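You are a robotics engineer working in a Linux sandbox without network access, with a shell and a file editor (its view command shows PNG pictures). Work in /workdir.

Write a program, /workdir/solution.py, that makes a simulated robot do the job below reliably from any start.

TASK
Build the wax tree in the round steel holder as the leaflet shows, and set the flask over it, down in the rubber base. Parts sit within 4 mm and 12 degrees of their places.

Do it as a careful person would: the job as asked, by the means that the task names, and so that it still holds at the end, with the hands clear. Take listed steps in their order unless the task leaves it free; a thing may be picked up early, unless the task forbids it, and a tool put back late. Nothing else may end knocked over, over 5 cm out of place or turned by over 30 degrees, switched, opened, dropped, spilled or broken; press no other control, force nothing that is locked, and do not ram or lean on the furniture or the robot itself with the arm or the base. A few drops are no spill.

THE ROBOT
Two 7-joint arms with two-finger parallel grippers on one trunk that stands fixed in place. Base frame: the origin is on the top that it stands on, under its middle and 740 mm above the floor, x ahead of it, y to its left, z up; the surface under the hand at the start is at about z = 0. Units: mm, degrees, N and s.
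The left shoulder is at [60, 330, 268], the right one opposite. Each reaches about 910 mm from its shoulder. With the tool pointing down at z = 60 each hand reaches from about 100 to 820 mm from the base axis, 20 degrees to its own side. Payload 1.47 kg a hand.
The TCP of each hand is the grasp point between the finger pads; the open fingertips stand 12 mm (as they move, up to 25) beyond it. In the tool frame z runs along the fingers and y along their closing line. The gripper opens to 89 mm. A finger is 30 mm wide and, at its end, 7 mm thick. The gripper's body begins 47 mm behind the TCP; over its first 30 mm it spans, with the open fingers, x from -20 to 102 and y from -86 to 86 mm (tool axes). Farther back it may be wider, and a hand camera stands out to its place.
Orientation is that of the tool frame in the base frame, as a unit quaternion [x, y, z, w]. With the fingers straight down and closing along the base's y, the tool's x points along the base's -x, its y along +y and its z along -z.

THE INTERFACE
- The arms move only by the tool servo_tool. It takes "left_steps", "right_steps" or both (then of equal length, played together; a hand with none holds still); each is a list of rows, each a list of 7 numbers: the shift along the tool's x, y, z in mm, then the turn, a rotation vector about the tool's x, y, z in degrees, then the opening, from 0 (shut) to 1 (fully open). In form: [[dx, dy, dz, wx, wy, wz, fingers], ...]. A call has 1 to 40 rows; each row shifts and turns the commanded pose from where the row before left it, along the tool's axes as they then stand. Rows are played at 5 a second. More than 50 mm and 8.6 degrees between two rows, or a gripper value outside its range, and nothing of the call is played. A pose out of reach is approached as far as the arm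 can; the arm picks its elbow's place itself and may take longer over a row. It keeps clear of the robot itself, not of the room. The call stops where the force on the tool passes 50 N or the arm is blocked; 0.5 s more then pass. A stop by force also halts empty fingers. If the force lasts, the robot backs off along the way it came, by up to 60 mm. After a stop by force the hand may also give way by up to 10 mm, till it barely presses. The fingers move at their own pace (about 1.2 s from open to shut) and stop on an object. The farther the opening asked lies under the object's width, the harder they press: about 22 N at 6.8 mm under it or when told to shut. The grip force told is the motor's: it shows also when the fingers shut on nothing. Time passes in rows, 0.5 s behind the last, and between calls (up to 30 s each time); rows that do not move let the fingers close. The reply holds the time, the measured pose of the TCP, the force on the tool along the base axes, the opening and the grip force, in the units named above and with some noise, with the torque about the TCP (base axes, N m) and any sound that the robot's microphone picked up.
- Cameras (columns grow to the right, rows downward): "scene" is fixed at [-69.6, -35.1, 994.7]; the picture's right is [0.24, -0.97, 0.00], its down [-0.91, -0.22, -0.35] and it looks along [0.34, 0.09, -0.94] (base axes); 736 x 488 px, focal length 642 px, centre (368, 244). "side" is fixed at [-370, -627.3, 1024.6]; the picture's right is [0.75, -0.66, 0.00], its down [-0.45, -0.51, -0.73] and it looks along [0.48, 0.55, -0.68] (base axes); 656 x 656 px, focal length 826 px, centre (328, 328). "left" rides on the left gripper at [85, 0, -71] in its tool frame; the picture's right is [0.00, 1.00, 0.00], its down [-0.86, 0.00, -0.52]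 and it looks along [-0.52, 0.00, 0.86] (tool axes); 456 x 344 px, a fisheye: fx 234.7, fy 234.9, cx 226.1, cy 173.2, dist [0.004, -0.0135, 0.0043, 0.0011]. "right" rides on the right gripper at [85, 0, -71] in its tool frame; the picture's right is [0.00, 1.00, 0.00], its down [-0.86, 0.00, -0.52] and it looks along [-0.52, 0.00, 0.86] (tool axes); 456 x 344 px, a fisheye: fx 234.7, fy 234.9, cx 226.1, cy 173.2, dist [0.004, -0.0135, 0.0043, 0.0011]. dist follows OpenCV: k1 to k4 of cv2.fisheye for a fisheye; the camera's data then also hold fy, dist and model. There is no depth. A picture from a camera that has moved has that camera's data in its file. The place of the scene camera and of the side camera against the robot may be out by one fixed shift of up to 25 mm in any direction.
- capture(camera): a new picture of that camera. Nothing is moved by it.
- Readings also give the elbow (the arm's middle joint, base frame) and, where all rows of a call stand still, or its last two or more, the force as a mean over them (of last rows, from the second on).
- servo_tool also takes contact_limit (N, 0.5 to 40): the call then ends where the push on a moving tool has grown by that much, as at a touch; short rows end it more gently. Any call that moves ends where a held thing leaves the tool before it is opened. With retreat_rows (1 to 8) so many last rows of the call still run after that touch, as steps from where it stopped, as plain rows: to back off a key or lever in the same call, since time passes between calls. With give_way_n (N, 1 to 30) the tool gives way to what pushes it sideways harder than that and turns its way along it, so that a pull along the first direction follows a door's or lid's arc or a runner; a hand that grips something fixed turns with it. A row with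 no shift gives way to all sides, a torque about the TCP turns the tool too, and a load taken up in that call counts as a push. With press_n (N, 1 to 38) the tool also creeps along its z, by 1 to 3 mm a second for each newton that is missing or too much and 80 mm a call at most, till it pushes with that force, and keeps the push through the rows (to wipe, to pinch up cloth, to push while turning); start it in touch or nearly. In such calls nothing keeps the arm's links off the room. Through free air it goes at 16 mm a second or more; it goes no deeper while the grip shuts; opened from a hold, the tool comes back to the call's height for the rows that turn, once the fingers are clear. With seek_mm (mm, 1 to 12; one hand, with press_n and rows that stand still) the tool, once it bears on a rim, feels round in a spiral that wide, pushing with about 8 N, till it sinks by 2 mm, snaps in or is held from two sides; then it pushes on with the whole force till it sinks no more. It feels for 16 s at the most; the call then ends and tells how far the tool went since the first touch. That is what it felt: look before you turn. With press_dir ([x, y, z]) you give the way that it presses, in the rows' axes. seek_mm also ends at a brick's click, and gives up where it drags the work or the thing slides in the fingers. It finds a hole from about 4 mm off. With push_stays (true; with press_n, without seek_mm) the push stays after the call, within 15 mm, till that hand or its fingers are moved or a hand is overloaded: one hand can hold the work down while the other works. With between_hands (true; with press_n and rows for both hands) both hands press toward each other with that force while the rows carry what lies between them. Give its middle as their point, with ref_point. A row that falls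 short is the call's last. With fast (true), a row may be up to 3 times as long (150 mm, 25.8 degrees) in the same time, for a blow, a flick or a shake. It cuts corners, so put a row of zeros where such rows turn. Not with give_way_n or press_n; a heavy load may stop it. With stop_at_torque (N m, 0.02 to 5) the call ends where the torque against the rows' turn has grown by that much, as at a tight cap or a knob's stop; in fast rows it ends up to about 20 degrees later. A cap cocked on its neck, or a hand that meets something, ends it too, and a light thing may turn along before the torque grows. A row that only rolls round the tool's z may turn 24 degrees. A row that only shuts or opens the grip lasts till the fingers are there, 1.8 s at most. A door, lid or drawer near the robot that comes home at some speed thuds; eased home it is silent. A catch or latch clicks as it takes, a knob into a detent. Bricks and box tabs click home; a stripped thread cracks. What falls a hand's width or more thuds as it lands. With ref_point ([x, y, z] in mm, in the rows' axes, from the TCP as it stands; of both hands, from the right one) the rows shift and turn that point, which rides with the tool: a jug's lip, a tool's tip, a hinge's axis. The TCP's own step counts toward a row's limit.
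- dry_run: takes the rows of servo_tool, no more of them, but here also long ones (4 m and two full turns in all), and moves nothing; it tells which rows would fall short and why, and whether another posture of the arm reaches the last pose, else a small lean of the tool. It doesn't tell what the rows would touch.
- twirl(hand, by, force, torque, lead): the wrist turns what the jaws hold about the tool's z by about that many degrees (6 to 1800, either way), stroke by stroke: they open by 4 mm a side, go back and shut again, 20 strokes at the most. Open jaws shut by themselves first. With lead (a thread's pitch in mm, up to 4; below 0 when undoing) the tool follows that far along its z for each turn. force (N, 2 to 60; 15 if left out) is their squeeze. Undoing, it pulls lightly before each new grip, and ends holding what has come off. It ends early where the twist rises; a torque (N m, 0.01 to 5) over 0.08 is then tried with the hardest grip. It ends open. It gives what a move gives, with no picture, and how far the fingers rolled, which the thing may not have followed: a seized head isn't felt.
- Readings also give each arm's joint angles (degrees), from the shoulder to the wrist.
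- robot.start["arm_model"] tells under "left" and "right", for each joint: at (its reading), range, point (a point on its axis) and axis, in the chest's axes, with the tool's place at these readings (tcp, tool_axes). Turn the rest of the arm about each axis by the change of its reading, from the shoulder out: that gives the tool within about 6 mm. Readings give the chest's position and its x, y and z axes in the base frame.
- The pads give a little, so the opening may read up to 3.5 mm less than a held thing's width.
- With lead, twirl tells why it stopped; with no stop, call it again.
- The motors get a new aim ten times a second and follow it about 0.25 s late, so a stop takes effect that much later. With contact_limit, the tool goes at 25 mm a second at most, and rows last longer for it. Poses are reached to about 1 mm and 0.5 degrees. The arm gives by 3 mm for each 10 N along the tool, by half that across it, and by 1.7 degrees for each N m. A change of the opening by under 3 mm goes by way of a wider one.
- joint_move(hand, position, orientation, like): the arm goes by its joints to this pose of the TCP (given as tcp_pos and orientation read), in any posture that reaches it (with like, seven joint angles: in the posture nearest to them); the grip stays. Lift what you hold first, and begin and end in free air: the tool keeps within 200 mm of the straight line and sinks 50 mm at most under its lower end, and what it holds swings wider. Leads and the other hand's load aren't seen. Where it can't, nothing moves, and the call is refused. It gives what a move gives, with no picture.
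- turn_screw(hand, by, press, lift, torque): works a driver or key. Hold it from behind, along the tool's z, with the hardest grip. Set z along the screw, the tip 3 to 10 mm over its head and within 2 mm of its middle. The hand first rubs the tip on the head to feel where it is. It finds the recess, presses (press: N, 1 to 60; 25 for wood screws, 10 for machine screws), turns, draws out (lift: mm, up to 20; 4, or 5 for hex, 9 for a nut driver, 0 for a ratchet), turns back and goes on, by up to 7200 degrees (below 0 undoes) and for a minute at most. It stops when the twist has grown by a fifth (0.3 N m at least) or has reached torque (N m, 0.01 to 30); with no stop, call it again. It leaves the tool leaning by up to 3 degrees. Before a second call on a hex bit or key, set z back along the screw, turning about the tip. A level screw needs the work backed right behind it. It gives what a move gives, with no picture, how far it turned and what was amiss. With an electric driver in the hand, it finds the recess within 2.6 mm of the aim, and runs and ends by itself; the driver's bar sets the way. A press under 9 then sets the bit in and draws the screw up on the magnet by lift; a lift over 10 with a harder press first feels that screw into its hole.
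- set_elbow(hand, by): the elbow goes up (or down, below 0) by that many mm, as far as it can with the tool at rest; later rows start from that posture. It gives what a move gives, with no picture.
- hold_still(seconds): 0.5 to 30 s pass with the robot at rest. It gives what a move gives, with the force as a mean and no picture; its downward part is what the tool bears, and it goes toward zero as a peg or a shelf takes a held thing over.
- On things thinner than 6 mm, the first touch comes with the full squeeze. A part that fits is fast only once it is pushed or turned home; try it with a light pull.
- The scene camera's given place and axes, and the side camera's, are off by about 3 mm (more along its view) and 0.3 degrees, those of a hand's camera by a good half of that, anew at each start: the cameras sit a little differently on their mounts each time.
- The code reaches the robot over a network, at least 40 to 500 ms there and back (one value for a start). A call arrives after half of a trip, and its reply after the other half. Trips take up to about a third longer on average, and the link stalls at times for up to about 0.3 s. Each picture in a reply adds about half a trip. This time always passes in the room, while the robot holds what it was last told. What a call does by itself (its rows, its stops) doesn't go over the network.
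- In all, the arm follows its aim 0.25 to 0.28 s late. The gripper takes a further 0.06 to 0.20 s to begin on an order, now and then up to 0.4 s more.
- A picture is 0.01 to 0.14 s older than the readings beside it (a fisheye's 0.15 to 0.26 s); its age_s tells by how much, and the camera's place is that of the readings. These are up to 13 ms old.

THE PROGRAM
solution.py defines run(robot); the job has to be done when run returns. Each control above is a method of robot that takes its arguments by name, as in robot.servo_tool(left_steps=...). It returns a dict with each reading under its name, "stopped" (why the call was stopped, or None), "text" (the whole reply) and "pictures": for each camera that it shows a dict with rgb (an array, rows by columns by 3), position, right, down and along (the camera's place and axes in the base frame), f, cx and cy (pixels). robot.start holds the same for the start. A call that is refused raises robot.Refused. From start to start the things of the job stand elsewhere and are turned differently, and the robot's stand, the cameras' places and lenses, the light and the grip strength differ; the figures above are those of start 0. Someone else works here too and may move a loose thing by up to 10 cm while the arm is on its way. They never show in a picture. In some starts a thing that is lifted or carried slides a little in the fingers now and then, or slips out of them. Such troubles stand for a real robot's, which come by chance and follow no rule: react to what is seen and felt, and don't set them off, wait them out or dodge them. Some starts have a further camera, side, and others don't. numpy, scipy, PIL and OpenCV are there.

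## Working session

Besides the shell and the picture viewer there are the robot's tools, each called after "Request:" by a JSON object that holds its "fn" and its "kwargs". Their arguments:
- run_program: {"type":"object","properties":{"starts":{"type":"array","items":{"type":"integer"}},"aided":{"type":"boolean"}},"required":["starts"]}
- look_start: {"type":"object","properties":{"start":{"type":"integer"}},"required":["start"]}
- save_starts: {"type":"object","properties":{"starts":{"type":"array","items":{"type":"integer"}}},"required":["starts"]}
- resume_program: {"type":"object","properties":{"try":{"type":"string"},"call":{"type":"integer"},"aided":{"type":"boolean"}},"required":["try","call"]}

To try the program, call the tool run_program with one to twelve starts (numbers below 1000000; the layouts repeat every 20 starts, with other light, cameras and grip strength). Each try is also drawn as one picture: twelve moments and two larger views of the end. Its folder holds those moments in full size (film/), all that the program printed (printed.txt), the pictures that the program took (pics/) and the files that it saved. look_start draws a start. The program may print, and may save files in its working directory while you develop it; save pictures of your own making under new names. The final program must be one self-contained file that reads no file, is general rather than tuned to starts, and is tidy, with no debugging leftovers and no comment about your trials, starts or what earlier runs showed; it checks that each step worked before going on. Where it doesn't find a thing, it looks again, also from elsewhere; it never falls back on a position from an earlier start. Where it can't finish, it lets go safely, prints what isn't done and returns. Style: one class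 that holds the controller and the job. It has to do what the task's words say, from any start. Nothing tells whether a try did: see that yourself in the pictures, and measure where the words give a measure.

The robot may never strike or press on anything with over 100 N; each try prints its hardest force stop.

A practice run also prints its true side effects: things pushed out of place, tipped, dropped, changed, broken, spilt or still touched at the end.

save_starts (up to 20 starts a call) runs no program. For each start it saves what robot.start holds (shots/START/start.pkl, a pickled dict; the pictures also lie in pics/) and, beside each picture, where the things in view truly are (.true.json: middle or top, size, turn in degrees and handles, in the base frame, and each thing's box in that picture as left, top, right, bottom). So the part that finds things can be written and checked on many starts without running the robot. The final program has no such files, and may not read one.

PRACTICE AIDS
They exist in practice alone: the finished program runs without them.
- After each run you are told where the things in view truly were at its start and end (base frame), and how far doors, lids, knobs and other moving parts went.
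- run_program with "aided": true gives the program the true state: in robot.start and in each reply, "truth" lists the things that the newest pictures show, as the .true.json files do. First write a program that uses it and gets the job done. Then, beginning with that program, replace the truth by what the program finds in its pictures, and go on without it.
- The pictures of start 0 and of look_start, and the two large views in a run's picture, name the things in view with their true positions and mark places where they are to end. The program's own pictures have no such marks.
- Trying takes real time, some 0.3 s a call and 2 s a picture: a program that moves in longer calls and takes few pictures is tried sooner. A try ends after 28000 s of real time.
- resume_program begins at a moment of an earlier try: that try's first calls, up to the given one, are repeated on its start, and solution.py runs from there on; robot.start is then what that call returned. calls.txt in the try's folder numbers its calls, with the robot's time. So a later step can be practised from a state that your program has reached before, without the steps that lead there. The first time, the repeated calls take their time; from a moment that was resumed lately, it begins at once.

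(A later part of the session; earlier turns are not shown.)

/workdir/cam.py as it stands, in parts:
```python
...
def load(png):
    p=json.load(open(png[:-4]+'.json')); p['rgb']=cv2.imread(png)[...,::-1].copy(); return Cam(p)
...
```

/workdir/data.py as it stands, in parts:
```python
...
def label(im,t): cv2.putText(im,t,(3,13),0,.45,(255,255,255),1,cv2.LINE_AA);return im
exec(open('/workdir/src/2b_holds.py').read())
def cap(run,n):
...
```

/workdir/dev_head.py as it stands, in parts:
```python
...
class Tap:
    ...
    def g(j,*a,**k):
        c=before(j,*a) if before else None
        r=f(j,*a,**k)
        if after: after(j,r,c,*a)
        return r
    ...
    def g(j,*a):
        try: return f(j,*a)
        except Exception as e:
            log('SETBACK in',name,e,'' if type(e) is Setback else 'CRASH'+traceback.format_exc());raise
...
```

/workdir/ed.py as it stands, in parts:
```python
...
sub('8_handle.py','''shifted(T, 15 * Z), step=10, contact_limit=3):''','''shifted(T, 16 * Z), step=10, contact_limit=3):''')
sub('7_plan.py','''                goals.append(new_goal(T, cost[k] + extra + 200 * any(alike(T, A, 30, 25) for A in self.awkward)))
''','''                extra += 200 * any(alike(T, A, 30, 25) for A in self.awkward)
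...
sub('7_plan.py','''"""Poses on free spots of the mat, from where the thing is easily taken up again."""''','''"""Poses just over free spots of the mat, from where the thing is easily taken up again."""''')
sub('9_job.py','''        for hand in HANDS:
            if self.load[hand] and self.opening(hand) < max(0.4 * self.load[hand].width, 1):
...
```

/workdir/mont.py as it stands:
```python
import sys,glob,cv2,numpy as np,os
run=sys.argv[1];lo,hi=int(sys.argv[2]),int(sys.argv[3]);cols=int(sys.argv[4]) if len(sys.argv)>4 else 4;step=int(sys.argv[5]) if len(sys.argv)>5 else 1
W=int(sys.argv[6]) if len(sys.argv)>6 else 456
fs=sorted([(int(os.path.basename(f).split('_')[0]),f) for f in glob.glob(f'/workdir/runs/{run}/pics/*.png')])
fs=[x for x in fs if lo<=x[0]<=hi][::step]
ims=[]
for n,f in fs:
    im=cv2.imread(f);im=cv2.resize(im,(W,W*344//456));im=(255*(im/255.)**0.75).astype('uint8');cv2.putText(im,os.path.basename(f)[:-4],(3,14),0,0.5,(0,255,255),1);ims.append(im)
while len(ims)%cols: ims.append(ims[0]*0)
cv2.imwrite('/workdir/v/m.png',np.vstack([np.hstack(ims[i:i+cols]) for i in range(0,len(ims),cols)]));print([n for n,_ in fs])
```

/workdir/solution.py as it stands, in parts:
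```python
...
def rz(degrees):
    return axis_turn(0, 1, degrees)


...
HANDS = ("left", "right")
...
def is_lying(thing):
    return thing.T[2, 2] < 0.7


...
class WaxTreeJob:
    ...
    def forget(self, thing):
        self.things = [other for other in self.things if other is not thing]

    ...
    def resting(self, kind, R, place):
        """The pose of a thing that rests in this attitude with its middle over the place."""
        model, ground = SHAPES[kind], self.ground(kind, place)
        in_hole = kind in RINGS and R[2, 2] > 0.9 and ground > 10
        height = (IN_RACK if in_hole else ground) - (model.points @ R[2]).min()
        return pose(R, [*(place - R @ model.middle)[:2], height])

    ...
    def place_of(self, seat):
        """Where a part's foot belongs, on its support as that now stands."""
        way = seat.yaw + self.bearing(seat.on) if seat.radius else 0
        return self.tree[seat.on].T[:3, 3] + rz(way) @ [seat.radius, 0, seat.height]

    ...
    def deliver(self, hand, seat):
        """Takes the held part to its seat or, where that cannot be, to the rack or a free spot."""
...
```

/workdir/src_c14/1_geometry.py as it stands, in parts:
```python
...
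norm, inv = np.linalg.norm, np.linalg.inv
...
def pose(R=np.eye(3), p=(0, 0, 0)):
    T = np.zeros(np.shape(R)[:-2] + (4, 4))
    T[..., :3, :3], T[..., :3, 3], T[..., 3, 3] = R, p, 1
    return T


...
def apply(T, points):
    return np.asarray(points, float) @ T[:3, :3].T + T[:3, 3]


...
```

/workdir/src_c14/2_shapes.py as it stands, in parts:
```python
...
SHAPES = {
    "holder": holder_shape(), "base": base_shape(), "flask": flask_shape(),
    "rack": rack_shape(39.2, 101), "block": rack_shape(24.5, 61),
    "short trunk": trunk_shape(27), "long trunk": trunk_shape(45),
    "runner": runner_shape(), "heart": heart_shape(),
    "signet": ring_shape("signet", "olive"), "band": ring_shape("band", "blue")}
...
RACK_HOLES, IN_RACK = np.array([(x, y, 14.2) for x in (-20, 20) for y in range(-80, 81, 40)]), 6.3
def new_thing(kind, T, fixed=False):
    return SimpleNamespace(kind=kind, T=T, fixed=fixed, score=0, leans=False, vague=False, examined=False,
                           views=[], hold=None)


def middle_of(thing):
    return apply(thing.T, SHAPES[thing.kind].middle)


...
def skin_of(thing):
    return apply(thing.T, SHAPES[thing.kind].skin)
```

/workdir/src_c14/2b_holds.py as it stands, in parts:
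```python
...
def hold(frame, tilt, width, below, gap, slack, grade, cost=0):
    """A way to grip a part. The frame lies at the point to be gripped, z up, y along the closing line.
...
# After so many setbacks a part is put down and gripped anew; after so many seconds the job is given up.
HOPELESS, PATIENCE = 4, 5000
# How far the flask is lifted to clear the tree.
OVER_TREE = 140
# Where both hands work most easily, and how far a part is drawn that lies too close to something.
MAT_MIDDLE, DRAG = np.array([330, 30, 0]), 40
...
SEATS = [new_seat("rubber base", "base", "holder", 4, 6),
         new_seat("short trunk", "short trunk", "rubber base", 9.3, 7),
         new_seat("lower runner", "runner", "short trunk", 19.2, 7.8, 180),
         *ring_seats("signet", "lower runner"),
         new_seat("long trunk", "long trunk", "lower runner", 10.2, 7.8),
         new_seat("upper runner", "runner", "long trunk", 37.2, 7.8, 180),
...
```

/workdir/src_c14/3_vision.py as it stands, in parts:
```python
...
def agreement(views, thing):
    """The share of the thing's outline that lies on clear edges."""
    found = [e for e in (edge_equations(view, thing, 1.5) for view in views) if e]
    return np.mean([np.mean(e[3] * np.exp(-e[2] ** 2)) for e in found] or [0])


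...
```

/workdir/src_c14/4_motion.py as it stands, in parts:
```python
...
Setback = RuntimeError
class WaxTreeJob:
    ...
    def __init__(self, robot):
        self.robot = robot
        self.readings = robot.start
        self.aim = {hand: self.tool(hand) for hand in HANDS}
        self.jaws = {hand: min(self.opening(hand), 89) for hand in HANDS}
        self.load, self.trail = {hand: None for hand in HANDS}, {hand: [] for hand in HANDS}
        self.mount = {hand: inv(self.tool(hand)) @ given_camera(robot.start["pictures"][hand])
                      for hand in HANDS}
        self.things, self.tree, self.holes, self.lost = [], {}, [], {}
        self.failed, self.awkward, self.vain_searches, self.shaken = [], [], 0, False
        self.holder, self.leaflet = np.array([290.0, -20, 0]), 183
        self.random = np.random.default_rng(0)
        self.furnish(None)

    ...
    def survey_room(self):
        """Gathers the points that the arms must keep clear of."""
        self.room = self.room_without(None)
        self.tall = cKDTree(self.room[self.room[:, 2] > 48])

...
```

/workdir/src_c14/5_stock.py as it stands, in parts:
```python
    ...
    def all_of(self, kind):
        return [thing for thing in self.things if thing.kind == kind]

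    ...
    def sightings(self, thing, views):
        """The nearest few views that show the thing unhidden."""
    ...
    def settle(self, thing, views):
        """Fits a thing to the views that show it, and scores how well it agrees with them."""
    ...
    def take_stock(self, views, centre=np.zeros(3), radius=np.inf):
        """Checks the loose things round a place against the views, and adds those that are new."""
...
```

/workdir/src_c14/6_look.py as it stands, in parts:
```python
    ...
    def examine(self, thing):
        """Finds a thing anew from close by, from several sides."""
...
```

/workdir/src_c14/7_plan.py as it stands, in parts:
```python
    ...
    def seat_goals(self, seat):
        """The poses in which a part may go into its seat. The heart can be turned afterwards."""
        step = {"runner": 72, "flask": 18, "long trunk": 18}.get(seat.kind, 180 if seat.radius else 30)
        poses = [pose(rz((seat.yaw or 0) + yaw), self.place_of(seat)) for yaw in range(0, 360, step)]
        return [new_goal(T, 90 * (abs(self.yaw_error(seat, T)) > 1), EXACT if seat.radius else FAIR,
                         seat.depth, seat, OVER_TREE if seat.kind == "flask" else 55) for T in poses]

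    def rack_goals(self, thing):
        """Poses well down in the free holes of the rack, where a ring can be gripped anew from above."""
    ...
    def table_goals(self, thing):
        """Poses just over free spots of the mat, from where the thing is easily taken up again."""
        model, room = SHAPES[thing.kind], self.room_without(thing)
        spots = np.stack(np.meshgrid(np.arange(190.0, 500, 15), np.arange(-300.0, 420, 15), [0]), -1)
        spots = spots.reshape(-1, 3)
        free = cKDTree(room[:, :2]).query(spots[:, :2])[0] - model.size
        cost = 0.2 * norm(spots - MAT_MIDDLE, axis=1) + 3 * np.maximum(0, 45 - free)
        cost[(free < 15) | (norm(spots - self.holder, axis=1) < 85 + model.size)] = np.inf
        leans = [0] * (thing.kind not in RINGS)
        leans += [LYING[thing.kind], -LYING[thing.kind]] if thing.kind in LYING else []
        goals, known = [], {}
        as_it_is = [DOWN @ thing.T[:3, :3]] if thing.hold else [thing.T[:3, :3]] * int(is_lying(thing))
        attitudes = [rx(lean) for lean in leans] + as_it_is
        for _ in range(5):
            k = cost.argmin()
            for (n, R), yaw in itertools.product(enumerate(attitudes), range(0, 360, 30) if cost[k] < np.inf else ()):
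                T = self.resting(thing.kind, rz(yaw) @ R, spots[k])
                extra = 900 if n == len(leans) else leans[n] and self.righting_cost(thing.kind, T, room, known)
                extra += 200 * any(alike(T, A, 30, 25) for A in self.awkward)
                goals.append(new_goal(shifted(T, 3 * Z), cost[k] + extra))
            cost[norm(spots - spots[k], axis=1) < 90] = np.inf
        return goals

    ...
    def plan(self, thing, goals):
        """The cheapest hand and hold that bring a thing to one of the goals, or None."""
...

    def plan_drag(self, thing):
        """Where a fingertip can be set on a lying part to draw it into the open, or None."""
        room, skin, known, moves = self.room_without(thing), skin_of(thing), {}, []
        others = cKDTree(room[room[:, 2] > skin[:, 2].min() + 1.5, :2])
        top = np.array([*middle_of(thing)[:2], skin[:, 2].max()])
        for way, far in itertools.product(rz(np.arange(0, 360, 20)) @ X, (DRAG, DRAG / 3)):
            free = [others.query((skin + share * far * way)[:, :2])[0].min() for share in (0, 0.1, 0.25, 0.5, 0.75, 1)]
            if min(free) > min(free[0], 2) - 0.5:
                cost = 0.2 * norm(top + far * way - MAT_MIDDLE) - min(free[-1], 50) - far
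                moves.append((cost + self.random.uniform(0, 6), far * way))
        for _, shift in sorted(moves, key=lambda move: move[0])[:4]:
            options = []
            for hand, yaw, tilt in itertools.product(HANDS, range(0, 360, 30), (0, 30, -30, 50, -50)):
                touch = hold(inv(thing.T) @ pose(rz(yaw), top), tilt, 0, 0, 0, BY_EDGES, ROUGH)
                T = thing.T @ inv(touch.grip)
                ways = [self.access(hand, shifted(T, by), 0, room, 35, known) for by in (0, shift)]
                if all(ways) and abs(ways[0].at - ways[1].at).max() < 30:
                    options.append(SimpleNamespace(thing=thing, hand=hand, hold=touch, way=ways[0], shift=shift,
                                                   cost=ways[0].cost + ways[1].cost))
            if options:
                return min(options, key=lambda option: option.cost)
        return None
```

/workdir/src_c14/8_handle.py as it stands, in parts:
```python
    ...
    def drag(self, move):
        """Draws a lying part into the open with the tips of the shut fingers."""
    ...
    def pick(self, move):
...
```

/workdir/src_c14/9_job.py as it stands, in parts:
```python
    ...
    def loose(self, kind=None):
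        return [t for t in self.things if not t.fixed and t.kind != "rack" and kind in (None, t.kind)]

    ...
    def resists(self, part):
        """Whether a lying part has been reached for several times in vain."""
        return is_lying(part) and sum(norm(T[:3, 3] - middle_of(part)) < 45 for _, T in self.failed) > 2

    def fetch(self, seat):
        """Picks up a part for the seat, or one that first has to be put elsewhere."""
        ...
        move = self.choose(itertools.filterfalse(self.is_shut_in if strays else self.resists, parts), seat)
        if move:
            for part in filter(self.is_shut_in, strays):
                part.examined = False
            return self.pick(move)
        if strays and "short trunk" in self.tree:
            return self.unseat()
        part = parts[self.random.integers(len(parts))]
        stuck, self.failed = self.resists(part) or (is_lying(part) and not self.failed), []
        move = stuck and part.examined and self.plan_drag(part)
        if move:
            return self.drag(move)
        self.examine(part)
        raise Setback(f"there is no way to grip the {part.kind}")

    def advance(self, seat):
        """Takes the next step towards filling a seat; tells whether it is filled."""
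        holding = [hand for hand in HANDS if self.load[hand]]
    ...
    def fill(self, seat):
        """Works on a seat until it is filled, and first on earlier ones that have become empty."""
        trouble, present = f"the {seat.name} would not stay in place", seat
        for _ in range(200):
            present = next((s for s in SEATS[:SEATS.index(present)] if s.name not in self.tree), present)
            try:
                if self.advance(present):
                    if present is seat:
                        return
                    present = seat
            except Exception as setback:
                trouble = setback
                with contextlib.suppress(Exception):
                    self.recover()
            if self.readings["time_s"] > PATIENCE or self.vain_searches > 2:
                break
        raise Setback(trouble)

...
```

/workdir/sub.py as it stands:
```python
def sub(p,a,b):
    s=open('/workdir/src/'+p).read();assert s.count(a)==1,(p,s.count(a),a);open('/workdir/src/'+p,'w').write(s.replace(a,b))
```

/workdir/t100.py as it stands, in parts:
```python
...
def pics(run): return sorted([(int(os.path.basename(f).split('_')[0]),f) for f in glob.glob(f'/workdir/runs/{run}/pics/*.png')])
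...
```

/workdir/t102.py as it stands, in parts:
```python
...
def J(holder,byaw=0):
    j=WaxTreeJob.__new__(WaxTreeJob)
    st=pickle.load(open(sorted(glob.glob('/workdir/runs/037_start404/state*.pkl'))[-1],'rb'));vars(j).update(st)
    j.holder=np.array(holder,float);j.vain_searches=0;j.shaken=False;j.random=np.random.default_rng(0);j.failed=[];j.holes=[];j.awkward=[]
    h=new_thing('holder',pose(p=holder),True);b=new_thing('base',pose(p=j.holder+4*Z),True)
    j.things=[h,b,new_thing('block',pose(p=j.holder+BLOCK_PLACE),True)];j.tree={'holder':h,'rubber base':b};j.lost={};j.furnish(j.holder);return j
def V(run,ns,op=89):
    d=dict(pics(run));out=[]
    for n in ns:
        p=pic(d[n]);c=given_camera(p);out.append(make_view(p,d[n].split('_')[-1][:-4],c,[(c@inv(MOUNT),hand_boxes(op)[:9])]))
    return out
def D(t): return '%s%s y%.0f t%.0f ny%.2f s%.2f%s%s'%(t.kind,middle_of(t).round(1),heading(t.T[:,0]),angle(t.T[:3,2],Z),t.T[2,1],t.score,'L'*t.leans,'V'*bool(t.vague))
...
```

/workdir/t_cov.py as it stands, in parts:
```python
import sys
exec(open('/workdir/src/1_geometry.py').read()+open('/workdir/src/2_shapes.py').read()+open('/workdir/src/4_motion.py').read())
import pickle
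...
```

```bash
cd /workdir; for r in runs/04[012]_*; do echo $r calls $(wc -l < $r/calls.txt) $(tail -1 $r/calls.txt | cut -d' ' -f2) pics $(ls $r/pics/*.png | wc -l) $(stat -c %y $r/solution.py | cut -c12-19) $(stat -c %y $r/calls.txt | cut -c12-19) $(ls -tr --time-style=+%T -l $r/pics | sed -n '2p;$p' | awk '{printf $6" "}'); done; stat -c %y solution.py; python - <<'E'
import json,glob
for f in sorted(glob.glob('/workdir/shots/0/pics/*true.json')):
    d=json.load(open(f))
    L=d if isinstance(d,list) else d.get('things',d)
    for t in L:
        s=json.dumps(t)
        if 'flask' in s or 'signet' in s: print(f[-25:],s[:150])
E
python - <<'E'
import cv2,glob,numpy as np
ims=[]
for r in sorted(glob.glob('/workdir/runs/042_*'))[1:]:
    fs=sorted(glob.glob(r+'/pics/*.png'),key=lambda f:int(f.split('/')[-1].split('_')[0]))
    im=cv2.imread(fs[-1]);im=(255*(im/255.)**0.75).astype('uint8');cv2.putText(im,r[-3:],(3,14),0,0.5,(0,255,255),1);ims.append(im)
ims.append(ims[0]*0)
cv2.imwrite('/workdir/v/m.png',np.vstack([np.hstack(ims[i:i+4]) for i in range(0,12,4)]))
E
```

```text
runs/040_start502 calls 1062 1441.7 pics 186 12:21:58 00:00:00 00:00:00 00:00:00
runs/040_start504 calls 1292 1755.8 pics 208 12:21:37 00:00:00 00:00:00 00:00:00
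runs/040_start506 calls 1223 2008.5 pics 208 12:22:21 00:00:00 00:00:00 00:00:00
runs/040_start508 calls 933 1226.4 pics 181 12:22:21 00:00:00 00:00:00 00:00:00
runs/040_start510 calls 2450 4130.7 pics 479 12:21:38 00:00:00 00:00:00 00:00:00
runs/040_start511 calls 1231 1866.3 pics 201 12:21:38 00:00:00 00:00:00 00:00:00
runs/040_start513 calls 1308 2141.3 pics 218 12:22:03 00:00:00 00:00:00 00:00:00
runs/040_start514 calls 1178 1689.0 pics 191 12:21:58 00:00:00 00:00:00 00:00:00
runs/040_start515 calls 1071 1691.0 pics 185 12:21:36 00:00:00 00:00:00 00:00:00
runs/040_start517 calls 1220 1828.5 pics 203 12:22:02 00:00:00 00:00:00 00:00:00
runs/041_start602 calls 637 860.7 pics 109 14:09:38 00:00:00 00:00:00 00:00:00
runs/041_start608 calls 932 1594.8 pics 160 14:09:40 00:00:00 00:00:00 00:00:00
runs/041_start615 calls 807 1125.3 pics 144 14:09:40 00:00:00 00:00:00 00:00:00
runs/042_start700 calls 2662 5038.2 pics 363 14:51:12 00:00:00 00:00:00 00:00:00
runs/042_start701 calls 1070 1352.5 pics 192 14:51:39 00:00:00 00:00:00 00:00:00
runs/042_start703 calls 1132 1887.5 pics 186 14:51:12 00:00:00 00:00:00 00:00:00
runs/042_start705 calls 1153 1477.0 pics 195 14:51:36 00:00:00 00:00:00 00:00:00
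runs/042_start707 calls 1342 1838.6 pics 236 14:51:37 00:00:00 00:00:00 00:00:00
runs/042_start709 calls 1016 1379.3 pics 193 14:52:09 00:00:00 00:00:00 00:00:00
runs/042_start710 calls 1267 1945.9 pics 235 14:51:12 00:00:00 00:00:00 00:00:00
runs/042_start712 calls 1166 1974.7 pics 206 14:51:12 00:00:00 00:00:00 00:00:00
runs/042_start713 calls 1109 1858.1 pics 200 14:52:07 00:00:00 00:00:00 00:00:00
runs/042_start716 calls 2146 2896.0 pics 346 14:52:08 00:00:00 00:00:00 00:00:00
runs/042_start718 calls 1137 1496.6 pics 192 14:52:08 00:00:00 00:00:00 00:00:00
runs/042_start719 calls 1059 1630.5 pics 191 14:51:39 00:00:00 00:00:00 00:00:00
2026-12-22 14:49:55.363387191 +0000
0/pics/000_left.true.json {"name": "green signet pattern", "centre": [168.0, 325.0, 4.0], "size": [23.0, 11.0, 40.0], "yaw": 110.0, "tilt": 85, "foot_top_z": [-4.0, 11.0], "box
0/pics/000_left.true.json {"name": "green signet pattern", "centre": [354.0, 339.0, 4.0], "size": [23.0, 11.0, 40.0], "yaw": -20.0, "tilt": 85, "foot_top_z": [-4.0, 11.0], "box
0/pics/000_left.true.json {"name": "green signet pattern", "centre": [322.0, 253.0, 4.0], "size": [23.0, 11.0, 40.0], "yaw": 27.0, "tilt": 85, "foot_top_z": [-4.0, 11.0], "box"
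0/pics/000_left.true.json {"name": "green signet pattern", "centre": [377.0, -53.0, 8.0], "size": [23.0, 11.0, 40.0], "yaw": 16.0, "tilt": 85, "foot_top_z": [0.0, 15.0], "box":
0/pics/000_left.true.json {"name": "green signet pattern", "centre": [302.0, 71.0, 4.0], "size": [23.0, 11.0, 40.0], "yaw": -19.0, "tilt": 85, "foot_top_z": [-4.0, 11.0], "box"
/pics/000_right.true.json {"name": "green signet pattern", "centre": [168.0, 325.0, 4.0], "size": [23.0, 11.0, 40.0], "yaw": 110.0, "tilt": 85, "foot_top_z": [-4.0, 11.0], "box
/pics/000_right.true.json {"name": "green signet pattern", "centre": [354.0, 339.0, 4.0], "size": [23.0, 11.0, 40.0], "yaw": -20.0, "tilt": 85, "foot_top_z": [-4.0, 11.0], "box
/pics/000_right.true.json {"name": "green signet pattern", "centre": [322.0, 253.0, 4.0], "size": [23.0, 11.0, 40.0], "yaw": 27.0, "tilt": 85, "foot_top_z": [-4.0, 11.0], "box"
/pics/000_right.true.json {"name": "green signet pattern", "centre": [377.0, -53.0, 8.0], "size": [23.0, 11.0, 40.0], "yaw": 16.0, "tilt": 85, "foot_top_z": [0.0, 15.0], "box":
/pics/000_right.true.json {"name": "green signet pattern", "centre": [302.0, 71.0, 4.0], "size": [23.0, 11.0, 40.0], "yaw": -19.0, "tilt": 85, "foot_top_z": [-4.0, 11.0], "box"
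/pics/000_scene.true.json {"name": "green signet pattern", "centre": [168.0, 325.0, 4.0], "size": [23.0, 11.0, 40.0], "yaw": 110.0, "tilt": 85, "foot_top_z": [-4.0, 11.0], "box
/pics/000_scene.true.json {"name": "green signet pattern", "centre": [354.0, 339.0, 4.0], "size": [23.0, 11.0, 40.0], "yaw": -20.0, "tilt": 85, "foot_top_z": [-4.0, 11.0], "box
/pics/000_scene.true.json {"name": "green signet pattern", "centre": [322.0, 253.0, 4.0], "size": [23.0, 11.0, 40.0], "yaw": 27.0, "tilt": 85, "foot_top_z": [-4.0, 11.0], "box"
/pics/000_scene.true.json {"name": "green signet pattern", "centre": [377.0, -53.0, 8.0], "size": [23.0, 11.0, 40.0], "yaw": 16.0, "tilt": 85, "foot_top_z": [0.0, 15.0], "box":
/pics/000_scene.true.json {"name": "green signet pattern", "centre": [302.0, 71.0, 4.0], "size": [23.0, 11.0, 40.0], "yaw": -19.0, "tilt": 85, "foot_top_z": [-4.0, 11.0], "box"
0/pics/000_side.true.json {"name": "green signet pattern", "centre": [168.0, 325.0, 4.0], "size": [23.0, 11.0, 40.0], "yaw": 110.0, "tilt": 85, "foot_top_z": [-4.0, 11.0], "box
0/pics/000_side.true.json {"name": "green signet pattern", "centre": [354.0, 339.0, 4.0], "size": [23.0, 11.0, 40.0], "yaw": -20.0, "tilt": 85, "foot_top_z": [-4.0, 11.0], "box
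0/pics/000_side.true.json {"name": "green signet pattern", "centre": [322.0, 253.0, 4.0], "size": [23.0, 11.0, 40.0], "yaw": 27.0, "tilt": 85, "foot_top_z": [-4.0, 11.0], "box"
0/pics/000_side.true.json {"name": "green signet pattern", "centre": [377.0, -53.0, 8.0], "size": [23.0, 11.0, 40.0], "yaw": 16.0, "tilt": 85, "foot_top_z": [0.0, 15.0], "box":
0/pics/000_side.true.json {"name": "green signet pattern", "centre": [302.0, 71.0, 4.0], "size": [23.0, 11.0, 40.0], "yaw": -19.0, "tilt": 85, "foot_top_z": [-4.0, 11.0], "box"
```

View /workdir/v/m.png

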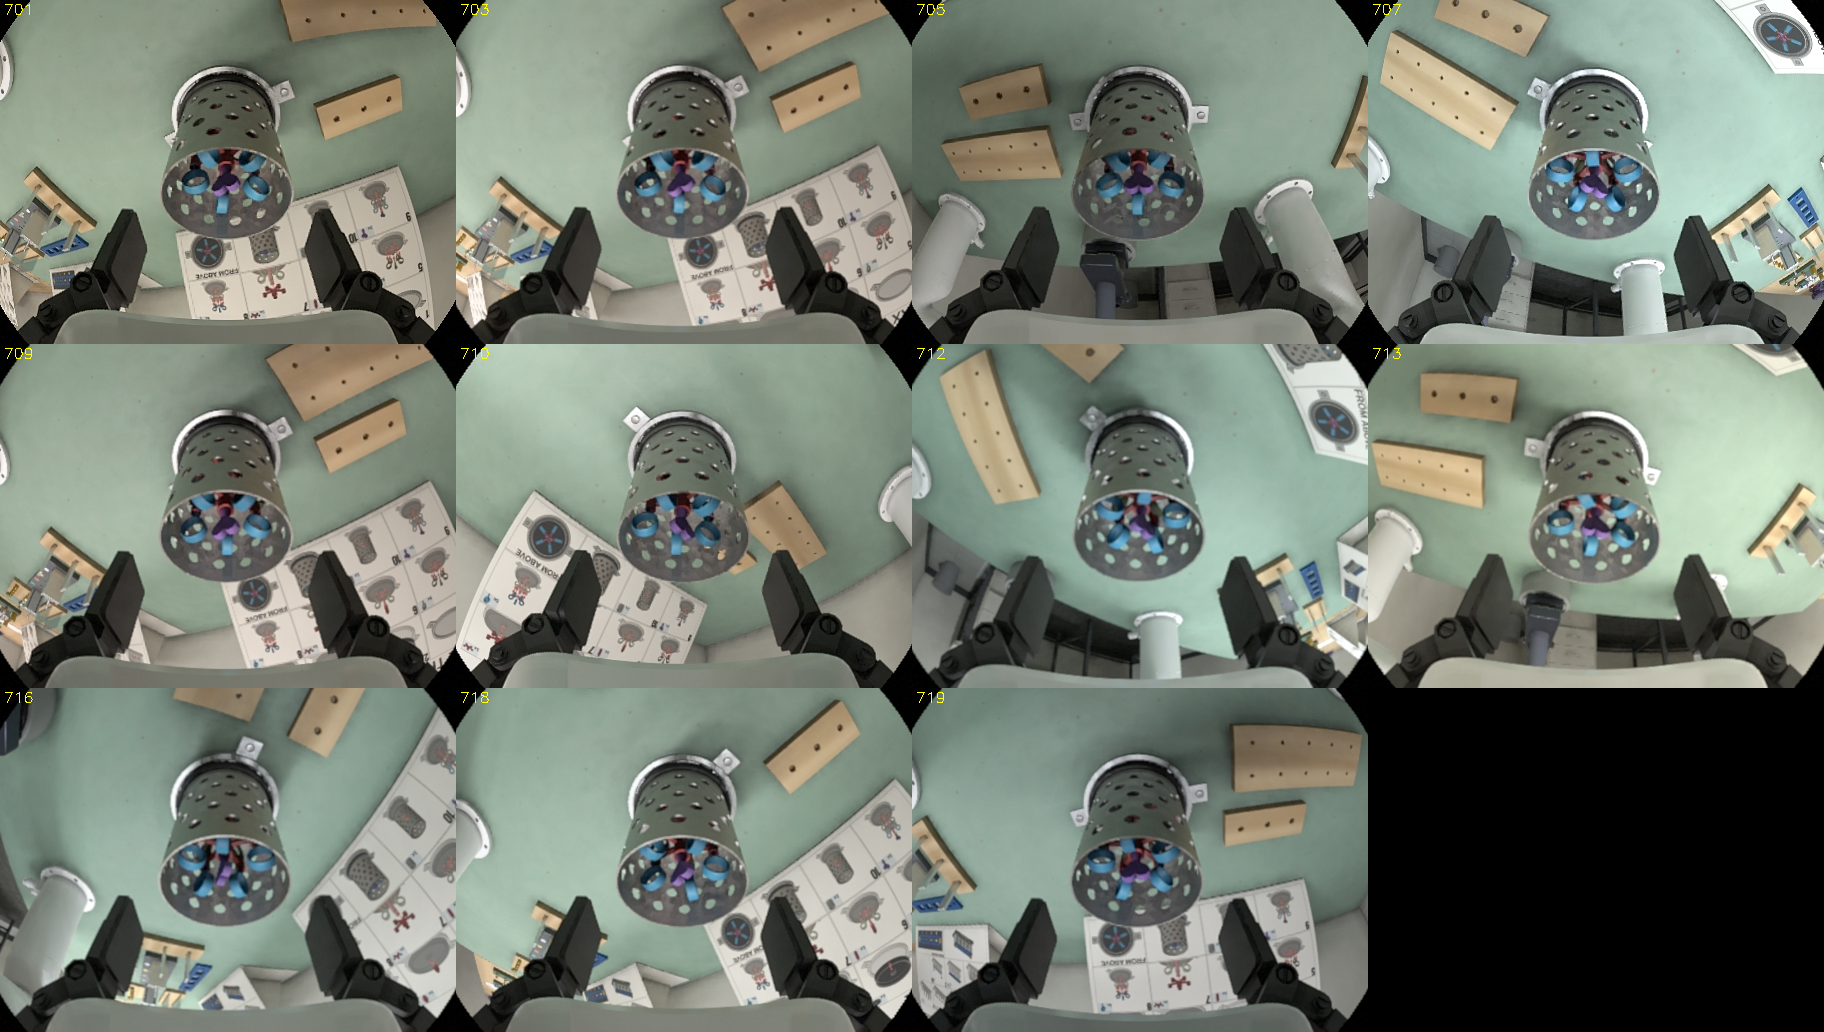

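```bash
cd /workdir; ls -l --time-style=+%T t9[5-9].py t10*.py | awk '{print $6,$7}' | tr '\n' ' '; echo; ls runs | grep -E 'start[0-9]*[02468]?0$' | tr '\n' ' '; echo
python - <<'E'
from sub import sub
sub('9_job.py','''        move = stuck and part.examined and self.plan_drag(part)
        if move:
            return self.drag(move)
        self.examine(part)
''','''        move = stuck and part.examined and self.plan_drag(part)
        if move:
            return self.drag(move)
        move = part.examined and self.plan_clearing(part)
        if move:
            return self.pick(move)
        self.examine(part)
''')
sub('7_plan.py','''        cost = 0.2 * norm(spots - MAT_MIDDLE, axis=1) + 3 * np.maximum(0, 45 - free)
''','''        cost = 0.2 * norm(spots - MAT_MIDDLE, axis=1) + 3 * np.maximum(0, 45 - free)
        if thing.kind == "flask":
            work = np.concatenate([skin_of(other) for other in self.things if other is not thing])
            cost += 3 * np.maximum(0, FLASK_BERTH - cKDTree(work[:, :2]).query(spots[:, :2])[0])
''')
sub('7_plan.py','''    def plan_drag(self, thing):
''','''    def plan_clearing(self, part):
        """The move that sets the tall flask aside where it keeps the hand from a part, or None."""
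        for flask in self.loose("flask"):
            if flask is not part and norm((middle_of(flask) - middle_of(part))[:2]) < 0.8 * FLASK_BERTH:
                goals = self.table_goals(flask)
                return self.plan(flask, goals) if goals else None
        return None

    def plan_drag(self, thing):
''')
sub('2b_holds.py','''# How far the flask is lifted to clear the tree.
OVER_TREE = 140
''','''# How far the flask is lifted to clear the tree, and how far from other things it is out of the hands' way.
OVER_TREE, FLASK_BERTH = 140, 190
''')
E
cat > t111.py <<'E'
from t102 import *
R='042_start700'
j=J((337,-70,0))
j.take_stock(V(R,[n for n,_ in pics(R)][:10]))
print([D(t) for t in j.things if t.kind in('flask','signet')])
j.things=pickle.load(open('/tmp/th700.pkl','rb'))
j.things+=[new_thing('runner',pose(p=(273,-306,0))),new_thing('long trunk',pose(p=(255,-149,0))),new_thing('heart',pose(p=(190,-121,0)))]
j.survey_room();j.holes=list(apply(j.all_of('rack')[0].T,RACK_HOLES))
print(SHAPES['flask'].size)
s=j.loose('signet');f=j.loose('flask')[0]
print([(x.T[:3,3],round(x.cost)) for x in j.table_goals(f)[::12]])
m=j.plan_clearing(s[0]);print(m.hand,m.goal.T[:3,3],m.cost)
f.T=pose(p=m.goal.T[:3,3]*[1,1,0]);j.survey_room()
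for t in s:
    m=j.plan(t,j.rack_goals(t));print(D(t),'plan',m and (m.hand,m.hold.cost,m.hold.width,round(m.cost)), j.plan_clearing(t))
m=j.plan(f,j.seat_goals(SEATS[-1]));print('flask',m and (m.hand,m.cost))
E
python t111.py
```

```text
17:56:12 t10.py 13:57:34 t100.py 13:58:01 t101.py 13:59:10 t102.py 14:07:02 t103.py 
002_start0 003_start0 004_start0 005_start0 006_start0 007_start0 008_start0 008_start10 010_start0 011_start0 012_start0 013_start0 014_start0 019_start0 019_start10 020_start0 021_start0 022_start0 030_start200 030_start210 039_start420 040_start510 042_start700 042_start710 
ls: cannot access 't9[5-9].py': No such file or directory
Traceback (most recent call last):
  File "/workdir/t111.py", line 4, in <module>
    j.take_stock(V(R,[n for n,_ in pics(R)][:10]))
                 ~^^^^^^^^^^^^^^^^^^^^^^^^^^^^^^^
  File "/workdir/t102.py", line 12, in V
    p=pic(d[n]);c=given_camera(p);out.append(make_view(p,d[n].split('_')[-1][:-4],c,[(c@inv(MOUNT),hand_boxes(op)[:9])]))
                                             ~~~~~~~~~^^^^^^^^^^^^^^^^^^^^^^^^^^^^^^^^^^^^^^^^^^^^^^^^^^^^^^^^^^^^^^^^^^
  File "<string>", line 497, in make_view
KeyError: 'fy'
```

```bash
cd /workdir; sed -i 's/for n,_ in pics(R)\]\[:10\]/for n,_ in pics(R) if n>0][:10]/' t111.py; python t111.py; tail -3 runs/039_start420/printed.txt runs/030_start200/printed.txt | cut -c1-200; python mont.py 042_start700 1 330 6 3 300
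```

```text
['flask[460.9 308.4  65. ] y1 t0 ny0.00 s0.61', 'signet[326.  248.6   4.2] y27 t85 ny1.00 s0.82', 'signet[351.9 333.7   4.2] y-21 t85 ny1.00 s0.95', 'signet[177.2 327.4   4.2] y111 t85 ny1.00 s0.94', 'signet[300.   65.5   4.2] y-18 t85 ny1.00 s0.93']
82.00609733428362
[(array([490., 300.,   3.]), 236), (array([490., 405.,   3.]), 238), (array([220., 405.,   3.]), 283), (array([ 415., -255.,    3.]), 339)]
left [490. 300.   3.] 303.31840145892636
signet[349.9 333.    4.2] y-20 t85 ny1.00 s0.94 plan ('left', 40, 23.2, 151) namespace(thing=namespace(kind='flask', T=array([[  1.,   0.,   0., 490.],
       [  0.,   1.,   0., 300.],
       [  0.,   0.,   1.,   0.],
       [  0.,   0.,   0.,   1.]]), fixed=False, score=np.float64(0.9160942633946737), leans=False, vague=False, examined=False, views=[], hold=None), hand='left', hold=namespace(grip=array([[  0.8,   0.6,   0. ,  -0. ],
       [  0.6,  -0.8,  -0. , -47.8],
       [ -0. ,  -0. ,  -1. , 125.1],
       [  0. ,   0. ,   0. ,   1. ]]), contact=array([ 0. ,  0. , 19.1]), width=4.4, opening=12.4, slack=[3, 1, 3, 3, 6, 0.01], grade=2, cost=0), way=namespace(at=array([ 16.9,   6.8,  -8.5, 127.1,   1.4,  46.2,  43.5]), above=array([ 39.3,   2.1, -31. , 123. ,   1.4,  55.1,  43.5]), rise=55, cost=np.float64(20.021252541681548)), goal=namespace(T=array([[  1.,   0.,   0., 490.],
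       [  0.,   1.,   0., 300.],
       [  0.,   0.,   1.,   3.],
       [  0.,   0.,   0.,   1.]]), cost=np.float64(235.59801906716788), grade=0, depth=0, seat=None, rise=55, outward=array([0., 0., 0.])), cost=np.float64(275.91443454304))
signet[337.7 281.1   4.2] y-2 t85 ny1.00 s0.86 plan ('left', 30, 23.2, 128) None
flask ('left', np.float64(69.1073678691904))
[19, 32, 60, 89, 101, 124, 143, 155, 166, 179, 198, 245, 270, 295, 319]tail: option used in invalid context -- 3
```

View /workdir/v/m.png

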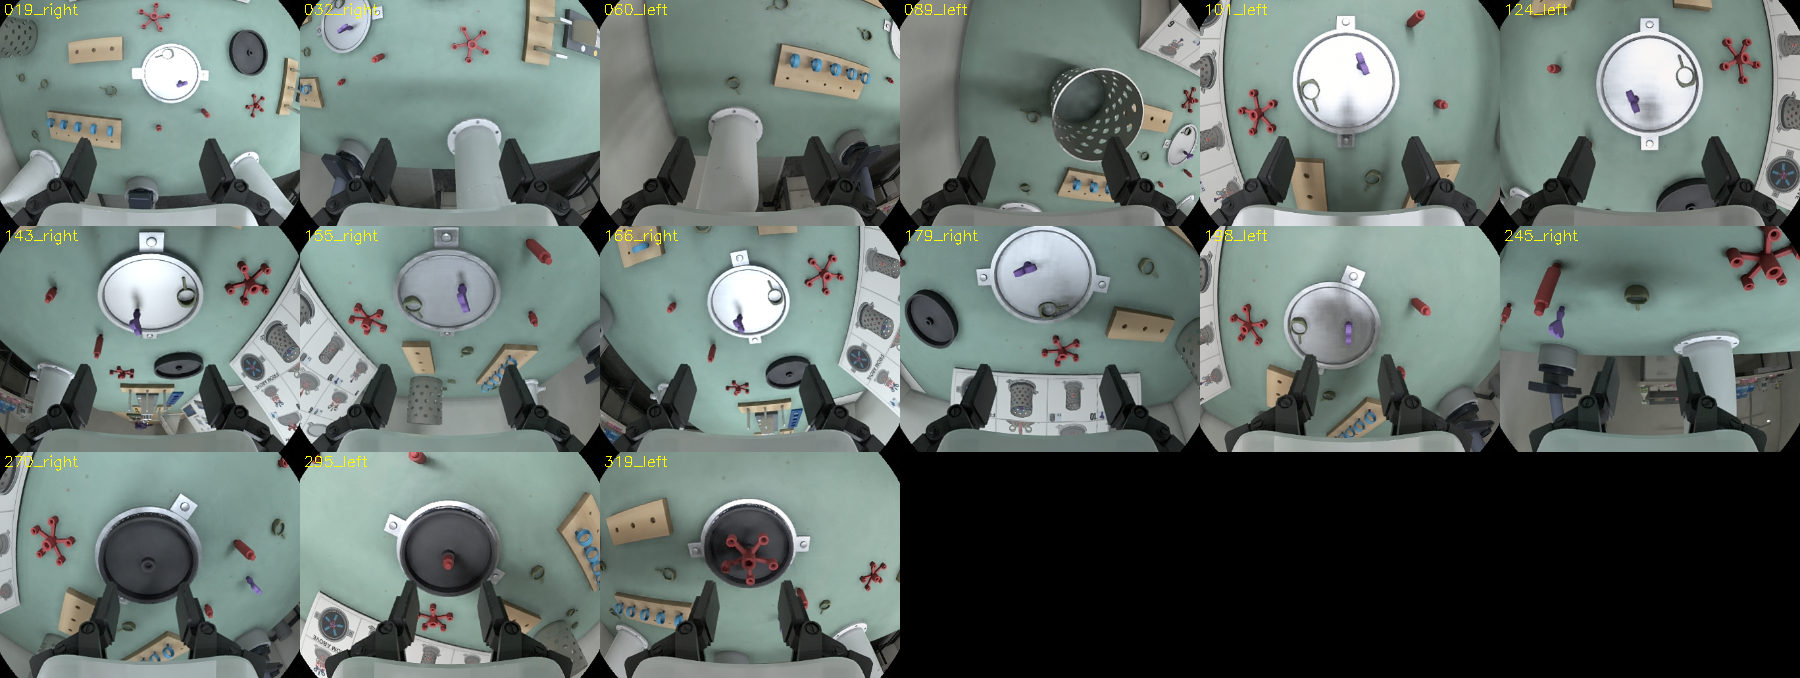

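```bash
cd /workdir; python - <<'E'
from sub import sub
sub('7_plan.py','''            work = np.concatenate([skin_of(other) for other in self.things if other is not thing])
            cost += 3 * np.maximum(0, FLASK_BERTH - cKDTree(work[:, :2]).query(spots[:, :2])[0])
''','''            work = cKDTree([middle_of(other)[:2] for other in self.things if other is not thing])
            cost += 10 * np.maximum(0, FLASK_BERTH + 30 - work.query(spots[:, :2])[0])
''')
sub('7_plan.py','< 0.8 * FLASK_BERTH','< FLASK_BERTH')
sub('2b_holds.py','= 140, 190','= 140, 135')
sub('4_motion.py','''        self.failed, self.awkward, self.vain_searches, self.shaken = [], [], 0, False
''','''        self.failed, self.awkward, self.shaken = [], [], False
        self.vain_searches = self.vain_plans = 0
''')
sub('9_job.py','''        self.examine(part)
        raise Setback(f"there is no way''','''        self.examine(part)
        self.vain_plans += 1
        raise Setback(f"there is no way''')
sub('9_job.py','self.vain_searches > 2:','self.vain_searches > 2 or self.vain_plans > 30:')
E
cat > t112.py <<'E'
from t102 import *
for R,lo,hi in (('042_start700',1,100),('042_start700',100,200),('042_start700',200,450),('042_start700',450,620),('039_start420',1,100)):
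    j=J((337,-70,0));ns=[n for n,_ in pics(R) if lo<=n<hi];v=V(R,ns)
    for p in ((402,258,0),(461,308,0),(415,275,0)):
        t=new_thing('flask',pose(p=p));j.settle(t,v);j.settle(t,v);s=j.sightings(t,v)
        print(R,lo,hi,p,len(s),D(t),s and round(agreement(s,t),2))
E
python t112.py; python t111.py | cut -c1-220 | grep -v '^  '; tail -n 3 runs/039_start420/printed.txt | cut -c1-200
```

```text
042_start700 1 100 (402, 258, 0) 4 flask[403.7 259.4  65. ] y6 t0 ny-0.00 s0.67 0.48
042_start700 1 100 (461, 308, 0) 4 flask[460.9 308.4  65. ] y-2 t0 ny0.00 s0.61 0.35
042_start700 1 100 (415, 275, 0) 4 flask[412.  272.3  65. ] y1 t0 ny-0.00 s0.65 0.17
042_start700 100 200 (402, 258, 0) 4 flask[403.8 256.2  65. ] y22 t0 ny-0.00 s0.83 0.61
042_start700 100 200 (461, 308, 0) 3 flask[470.8 301.1  65. ] y-8 t0 ny-0.00 s0.77 0.14
042_start700 100 200 (415, 275, 0) 4 flask[403.7 256.   65. ] y6 t0 ny-0.00 s0.83 0.61
042_start700 200 450 (402, 258, 0) 3 flask[406.  256.9  65. ] y-25 t0 ny-0.00 s0.85 0.63
042_start700 200 450 (461, 308, 0) 2 flask[474.6 315.7  65. ] y2 t0 ny-0.00 s0.15 0.12
042_start700 200 450 (415, 275, 0) 3 flask[406. 257.  65.] y-1 t0 ny0.00 s0.85 0.63
042_start700 450 620 (402, 258, 0) 4 flask[404.4 258.6  65. ] y-0 t0 ny0.00 s0.91 0.61
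042_start700 450 620 (461, 308, 0) 4 flask[471.3 321.9  65. ] y-13 t0 ny-0.00 s0.11 0.12
042_start700 450 620 (415, 275, 0) 4 flask[405.9 257.5  65. ] y3 t0 ny0.00 s0.87 0.72
039_start420 1 100 (402, 258, 0) 0 flask[402. 258.  65.] y0 t0 ny0.00 s0.00 []
039_start420 1 100 (461, 308, 0) 0 flask[461. 308.  65.] y0 t0 ny0.00 s0.00 []
039_start420 1 100 (415, 275, 0) 0 flask[415. 275.  65.] y0 t0 ny0.00 s0.00 []
['flask[460.9 308.4  65. ] y1 t0 ny0.00 s0.61', 'signet[326.  248.6   4.2] y27 t85 ny1.00 s0.82', 'signet[351.9 333.7   4.2] y-21 t85 ny1.00 s0.95', 'signet[177.2 327.4   4.2] y111 t85 ny1.00 s0.94', 'signet[300.   65.5 
82.00609733428362
[(array([ 415., -225.,    3.]), 156), (array([490., 405.,   3.]), 157), (array([205., 405.,   3.]), 197), (array([490., 270.,   3.]), 245)]
left [490. 405.   3.] 232.37637665544474
signet[349.9 333.    4.2] y-20 t85 ny1.00 s0.94 plan ('left', 40, 23.2, 151) None
signet[337.7 281.1   4.2] y-2 t85 ny1.00 s0.86 plan ('left', 30, 23.2, 128) None
flask ('left', np.float64(93.35306847279429))
tail: cannot open 'runs/039_start420/printed.txt' for reading: No such file or directory
```

```bash
cd /workdir; python - <<'E'
from sub import sub
sub('9_job.py','''        stuck, self.failed = self.resists(part) or (is_lying(part) and not self.failed), []
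        move = stuck and part.examined and self.plan_drag(part)
''','''        stuck, self.failed = part.examined and (self.resists(part) or not self.failed), []
        move = stuck and is_lying(part) and self.plan_drag(part)
''')
sub('9_job.py','move = part.examined and self.plan_clearing(part)','move = stuck and self.plan_clearing(part)')
sub('2b_holds.py','PATIENCE = 4, 5000','PATIENCE = 4, 3600')
E
cp solution.py solution_042.py; python mk.py final; diff solution_042.py solution.py; awk 'length>120' solution.py | wc -l
cat > t113.py <<'E'
from t102 import *
j=J((337,-70,0));j.vain_plans=0
j.things=pickle.load(open('/tmp/th700.pkl','rb'));j.tree={'holder':j.things[0],'rubber base':j.things[1]}
for s in SEATS[1:6]:
    t=new_thing(s.kind,pose(rz(s.yaw or 0),j.place_of(s)),True);j.tree[s.name]=t;j.things.append(t)
j.things+=[new_thing('runner',pose(p=(273,-306,0))),new_thing('long trunk',pose(p=(255,-149,0))),new_thing('heart',pose(p=(190,-121,0)))]
j.holes=list(apply(j.all_of('rack')[0].T,RACK_HOLES))
a=j.loose('signet')[1];a.T=j.resting('signet',rz(29)@a.T[:3,:3],np.array([326,248.6,0]));j.survey_room()
j.load={h:None for h in HANDS}
def ex(p): p.examined=True;print('examine')
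j.examine=ex
j.drag=lambda m:print('drag',D(m.thing),m.shift) or 'drag'
j.pick=lambda m:print('pick',D(m.thing),m.hand,m.goal.T[:3,3]) or m
for k in range(4):
    try: m=j.fetch(SEATS[6])
    except Setback as e: print(e);continue
    if m=='drag': break
    if m and m.thing.kind=='flask':
        load=new_thing('flask',m.hold.grip);load.hold,load.setbacks,load.unsure=m.hold,0,False
        j.load[m.hand]=load;j.awkward.append(m.thing.T);j.forget(m.thing);j.survey_room()
        j.travel=lambda *a:None;j.check_held=lambda h:None;j.set_down=lambda h,g:print('set down',g.T[:3,3],g.cost)
        j.deliver(m.hand,SEATS[6]);break
    if m: j.forget(m.thing);j.survey_room()
E
python t113.py; python -c "import solution"
```

```text
2252 lines
421,423c421,423
< HOPELESS, PATIENCE = 4, 5000
< # How far the flask is lifted to clear the tree.
< OVER_TREE = 140
---
> HOPELESS, PATIENCE = 4, 3600
> # How far the flask is lifted to clear the tree, and how far from other things it is out of the hands' way.
> OVER_TREE, FLASK_BERTH = 140, 135
850c850,851
<         self.failed, self.awkward, self.vain_searches, self.shaken = [], [], 0, False
---
>         self.failed, self.awkward, self.shaken = [], [], False
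>         self.vain_searches = self.vain_plans = 0
1649a1651,1653
>         if thing.kind == "flask":
>             work = cKDTree([middle_of(other)[:2] for other in self.things if other is not thing])
>             cost += 10 * np.maximum(0, FLASK_BERTH + 30 - work.query(spots[:, :2])[0])
1768a1773,1780
>     def plan_clearing(self, part):
>         """The move that sets the tall flask aside where it keeps the hand from a part, or None."""
>         for flask in self.loose("flask"):
>             if flask is not part and norm((middle_of(flask) - middle_of(part))[:2]) < FLASK_BERTH:
>                 goals = self.table_goals(flask)
>                 return self.plan(flask, goals) if goals else None
>         return None
> 
2117,2118c2129,2130
<         stuck, self.failed = self.resists(part) or (is_lying(part) and not self.failed), []
<         move = stuck and part.examined and self.plan_drag(part)
---
>         stuck, self.failed = part.examined and (self.resists(part) or not self.failed), []
>         move = stuck and is_lying(part) and self.plan_drag(part)
2120a2133,2135
>         move = stuck and self.plan_clearing(part)
>         if move:
>             return self.pick(move)
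2121a2137
>         self.vain_plans += 1
2168c2184
<             if self.readings["time_s"] > PATIENCE or self.vain_searches > 2:
---
>             if self.readings["time_s"] > PATIENCE or self.vain_searches > 2 or self.vain_plans > 30:
0
examine
there is no way to grip the signet
pick flask[402.  257.8  65. ] y1 t0 ny-0.00 s0.92 left [490. 405.   3.]
set down [490. 405.   3.] 156.71161609753352
```

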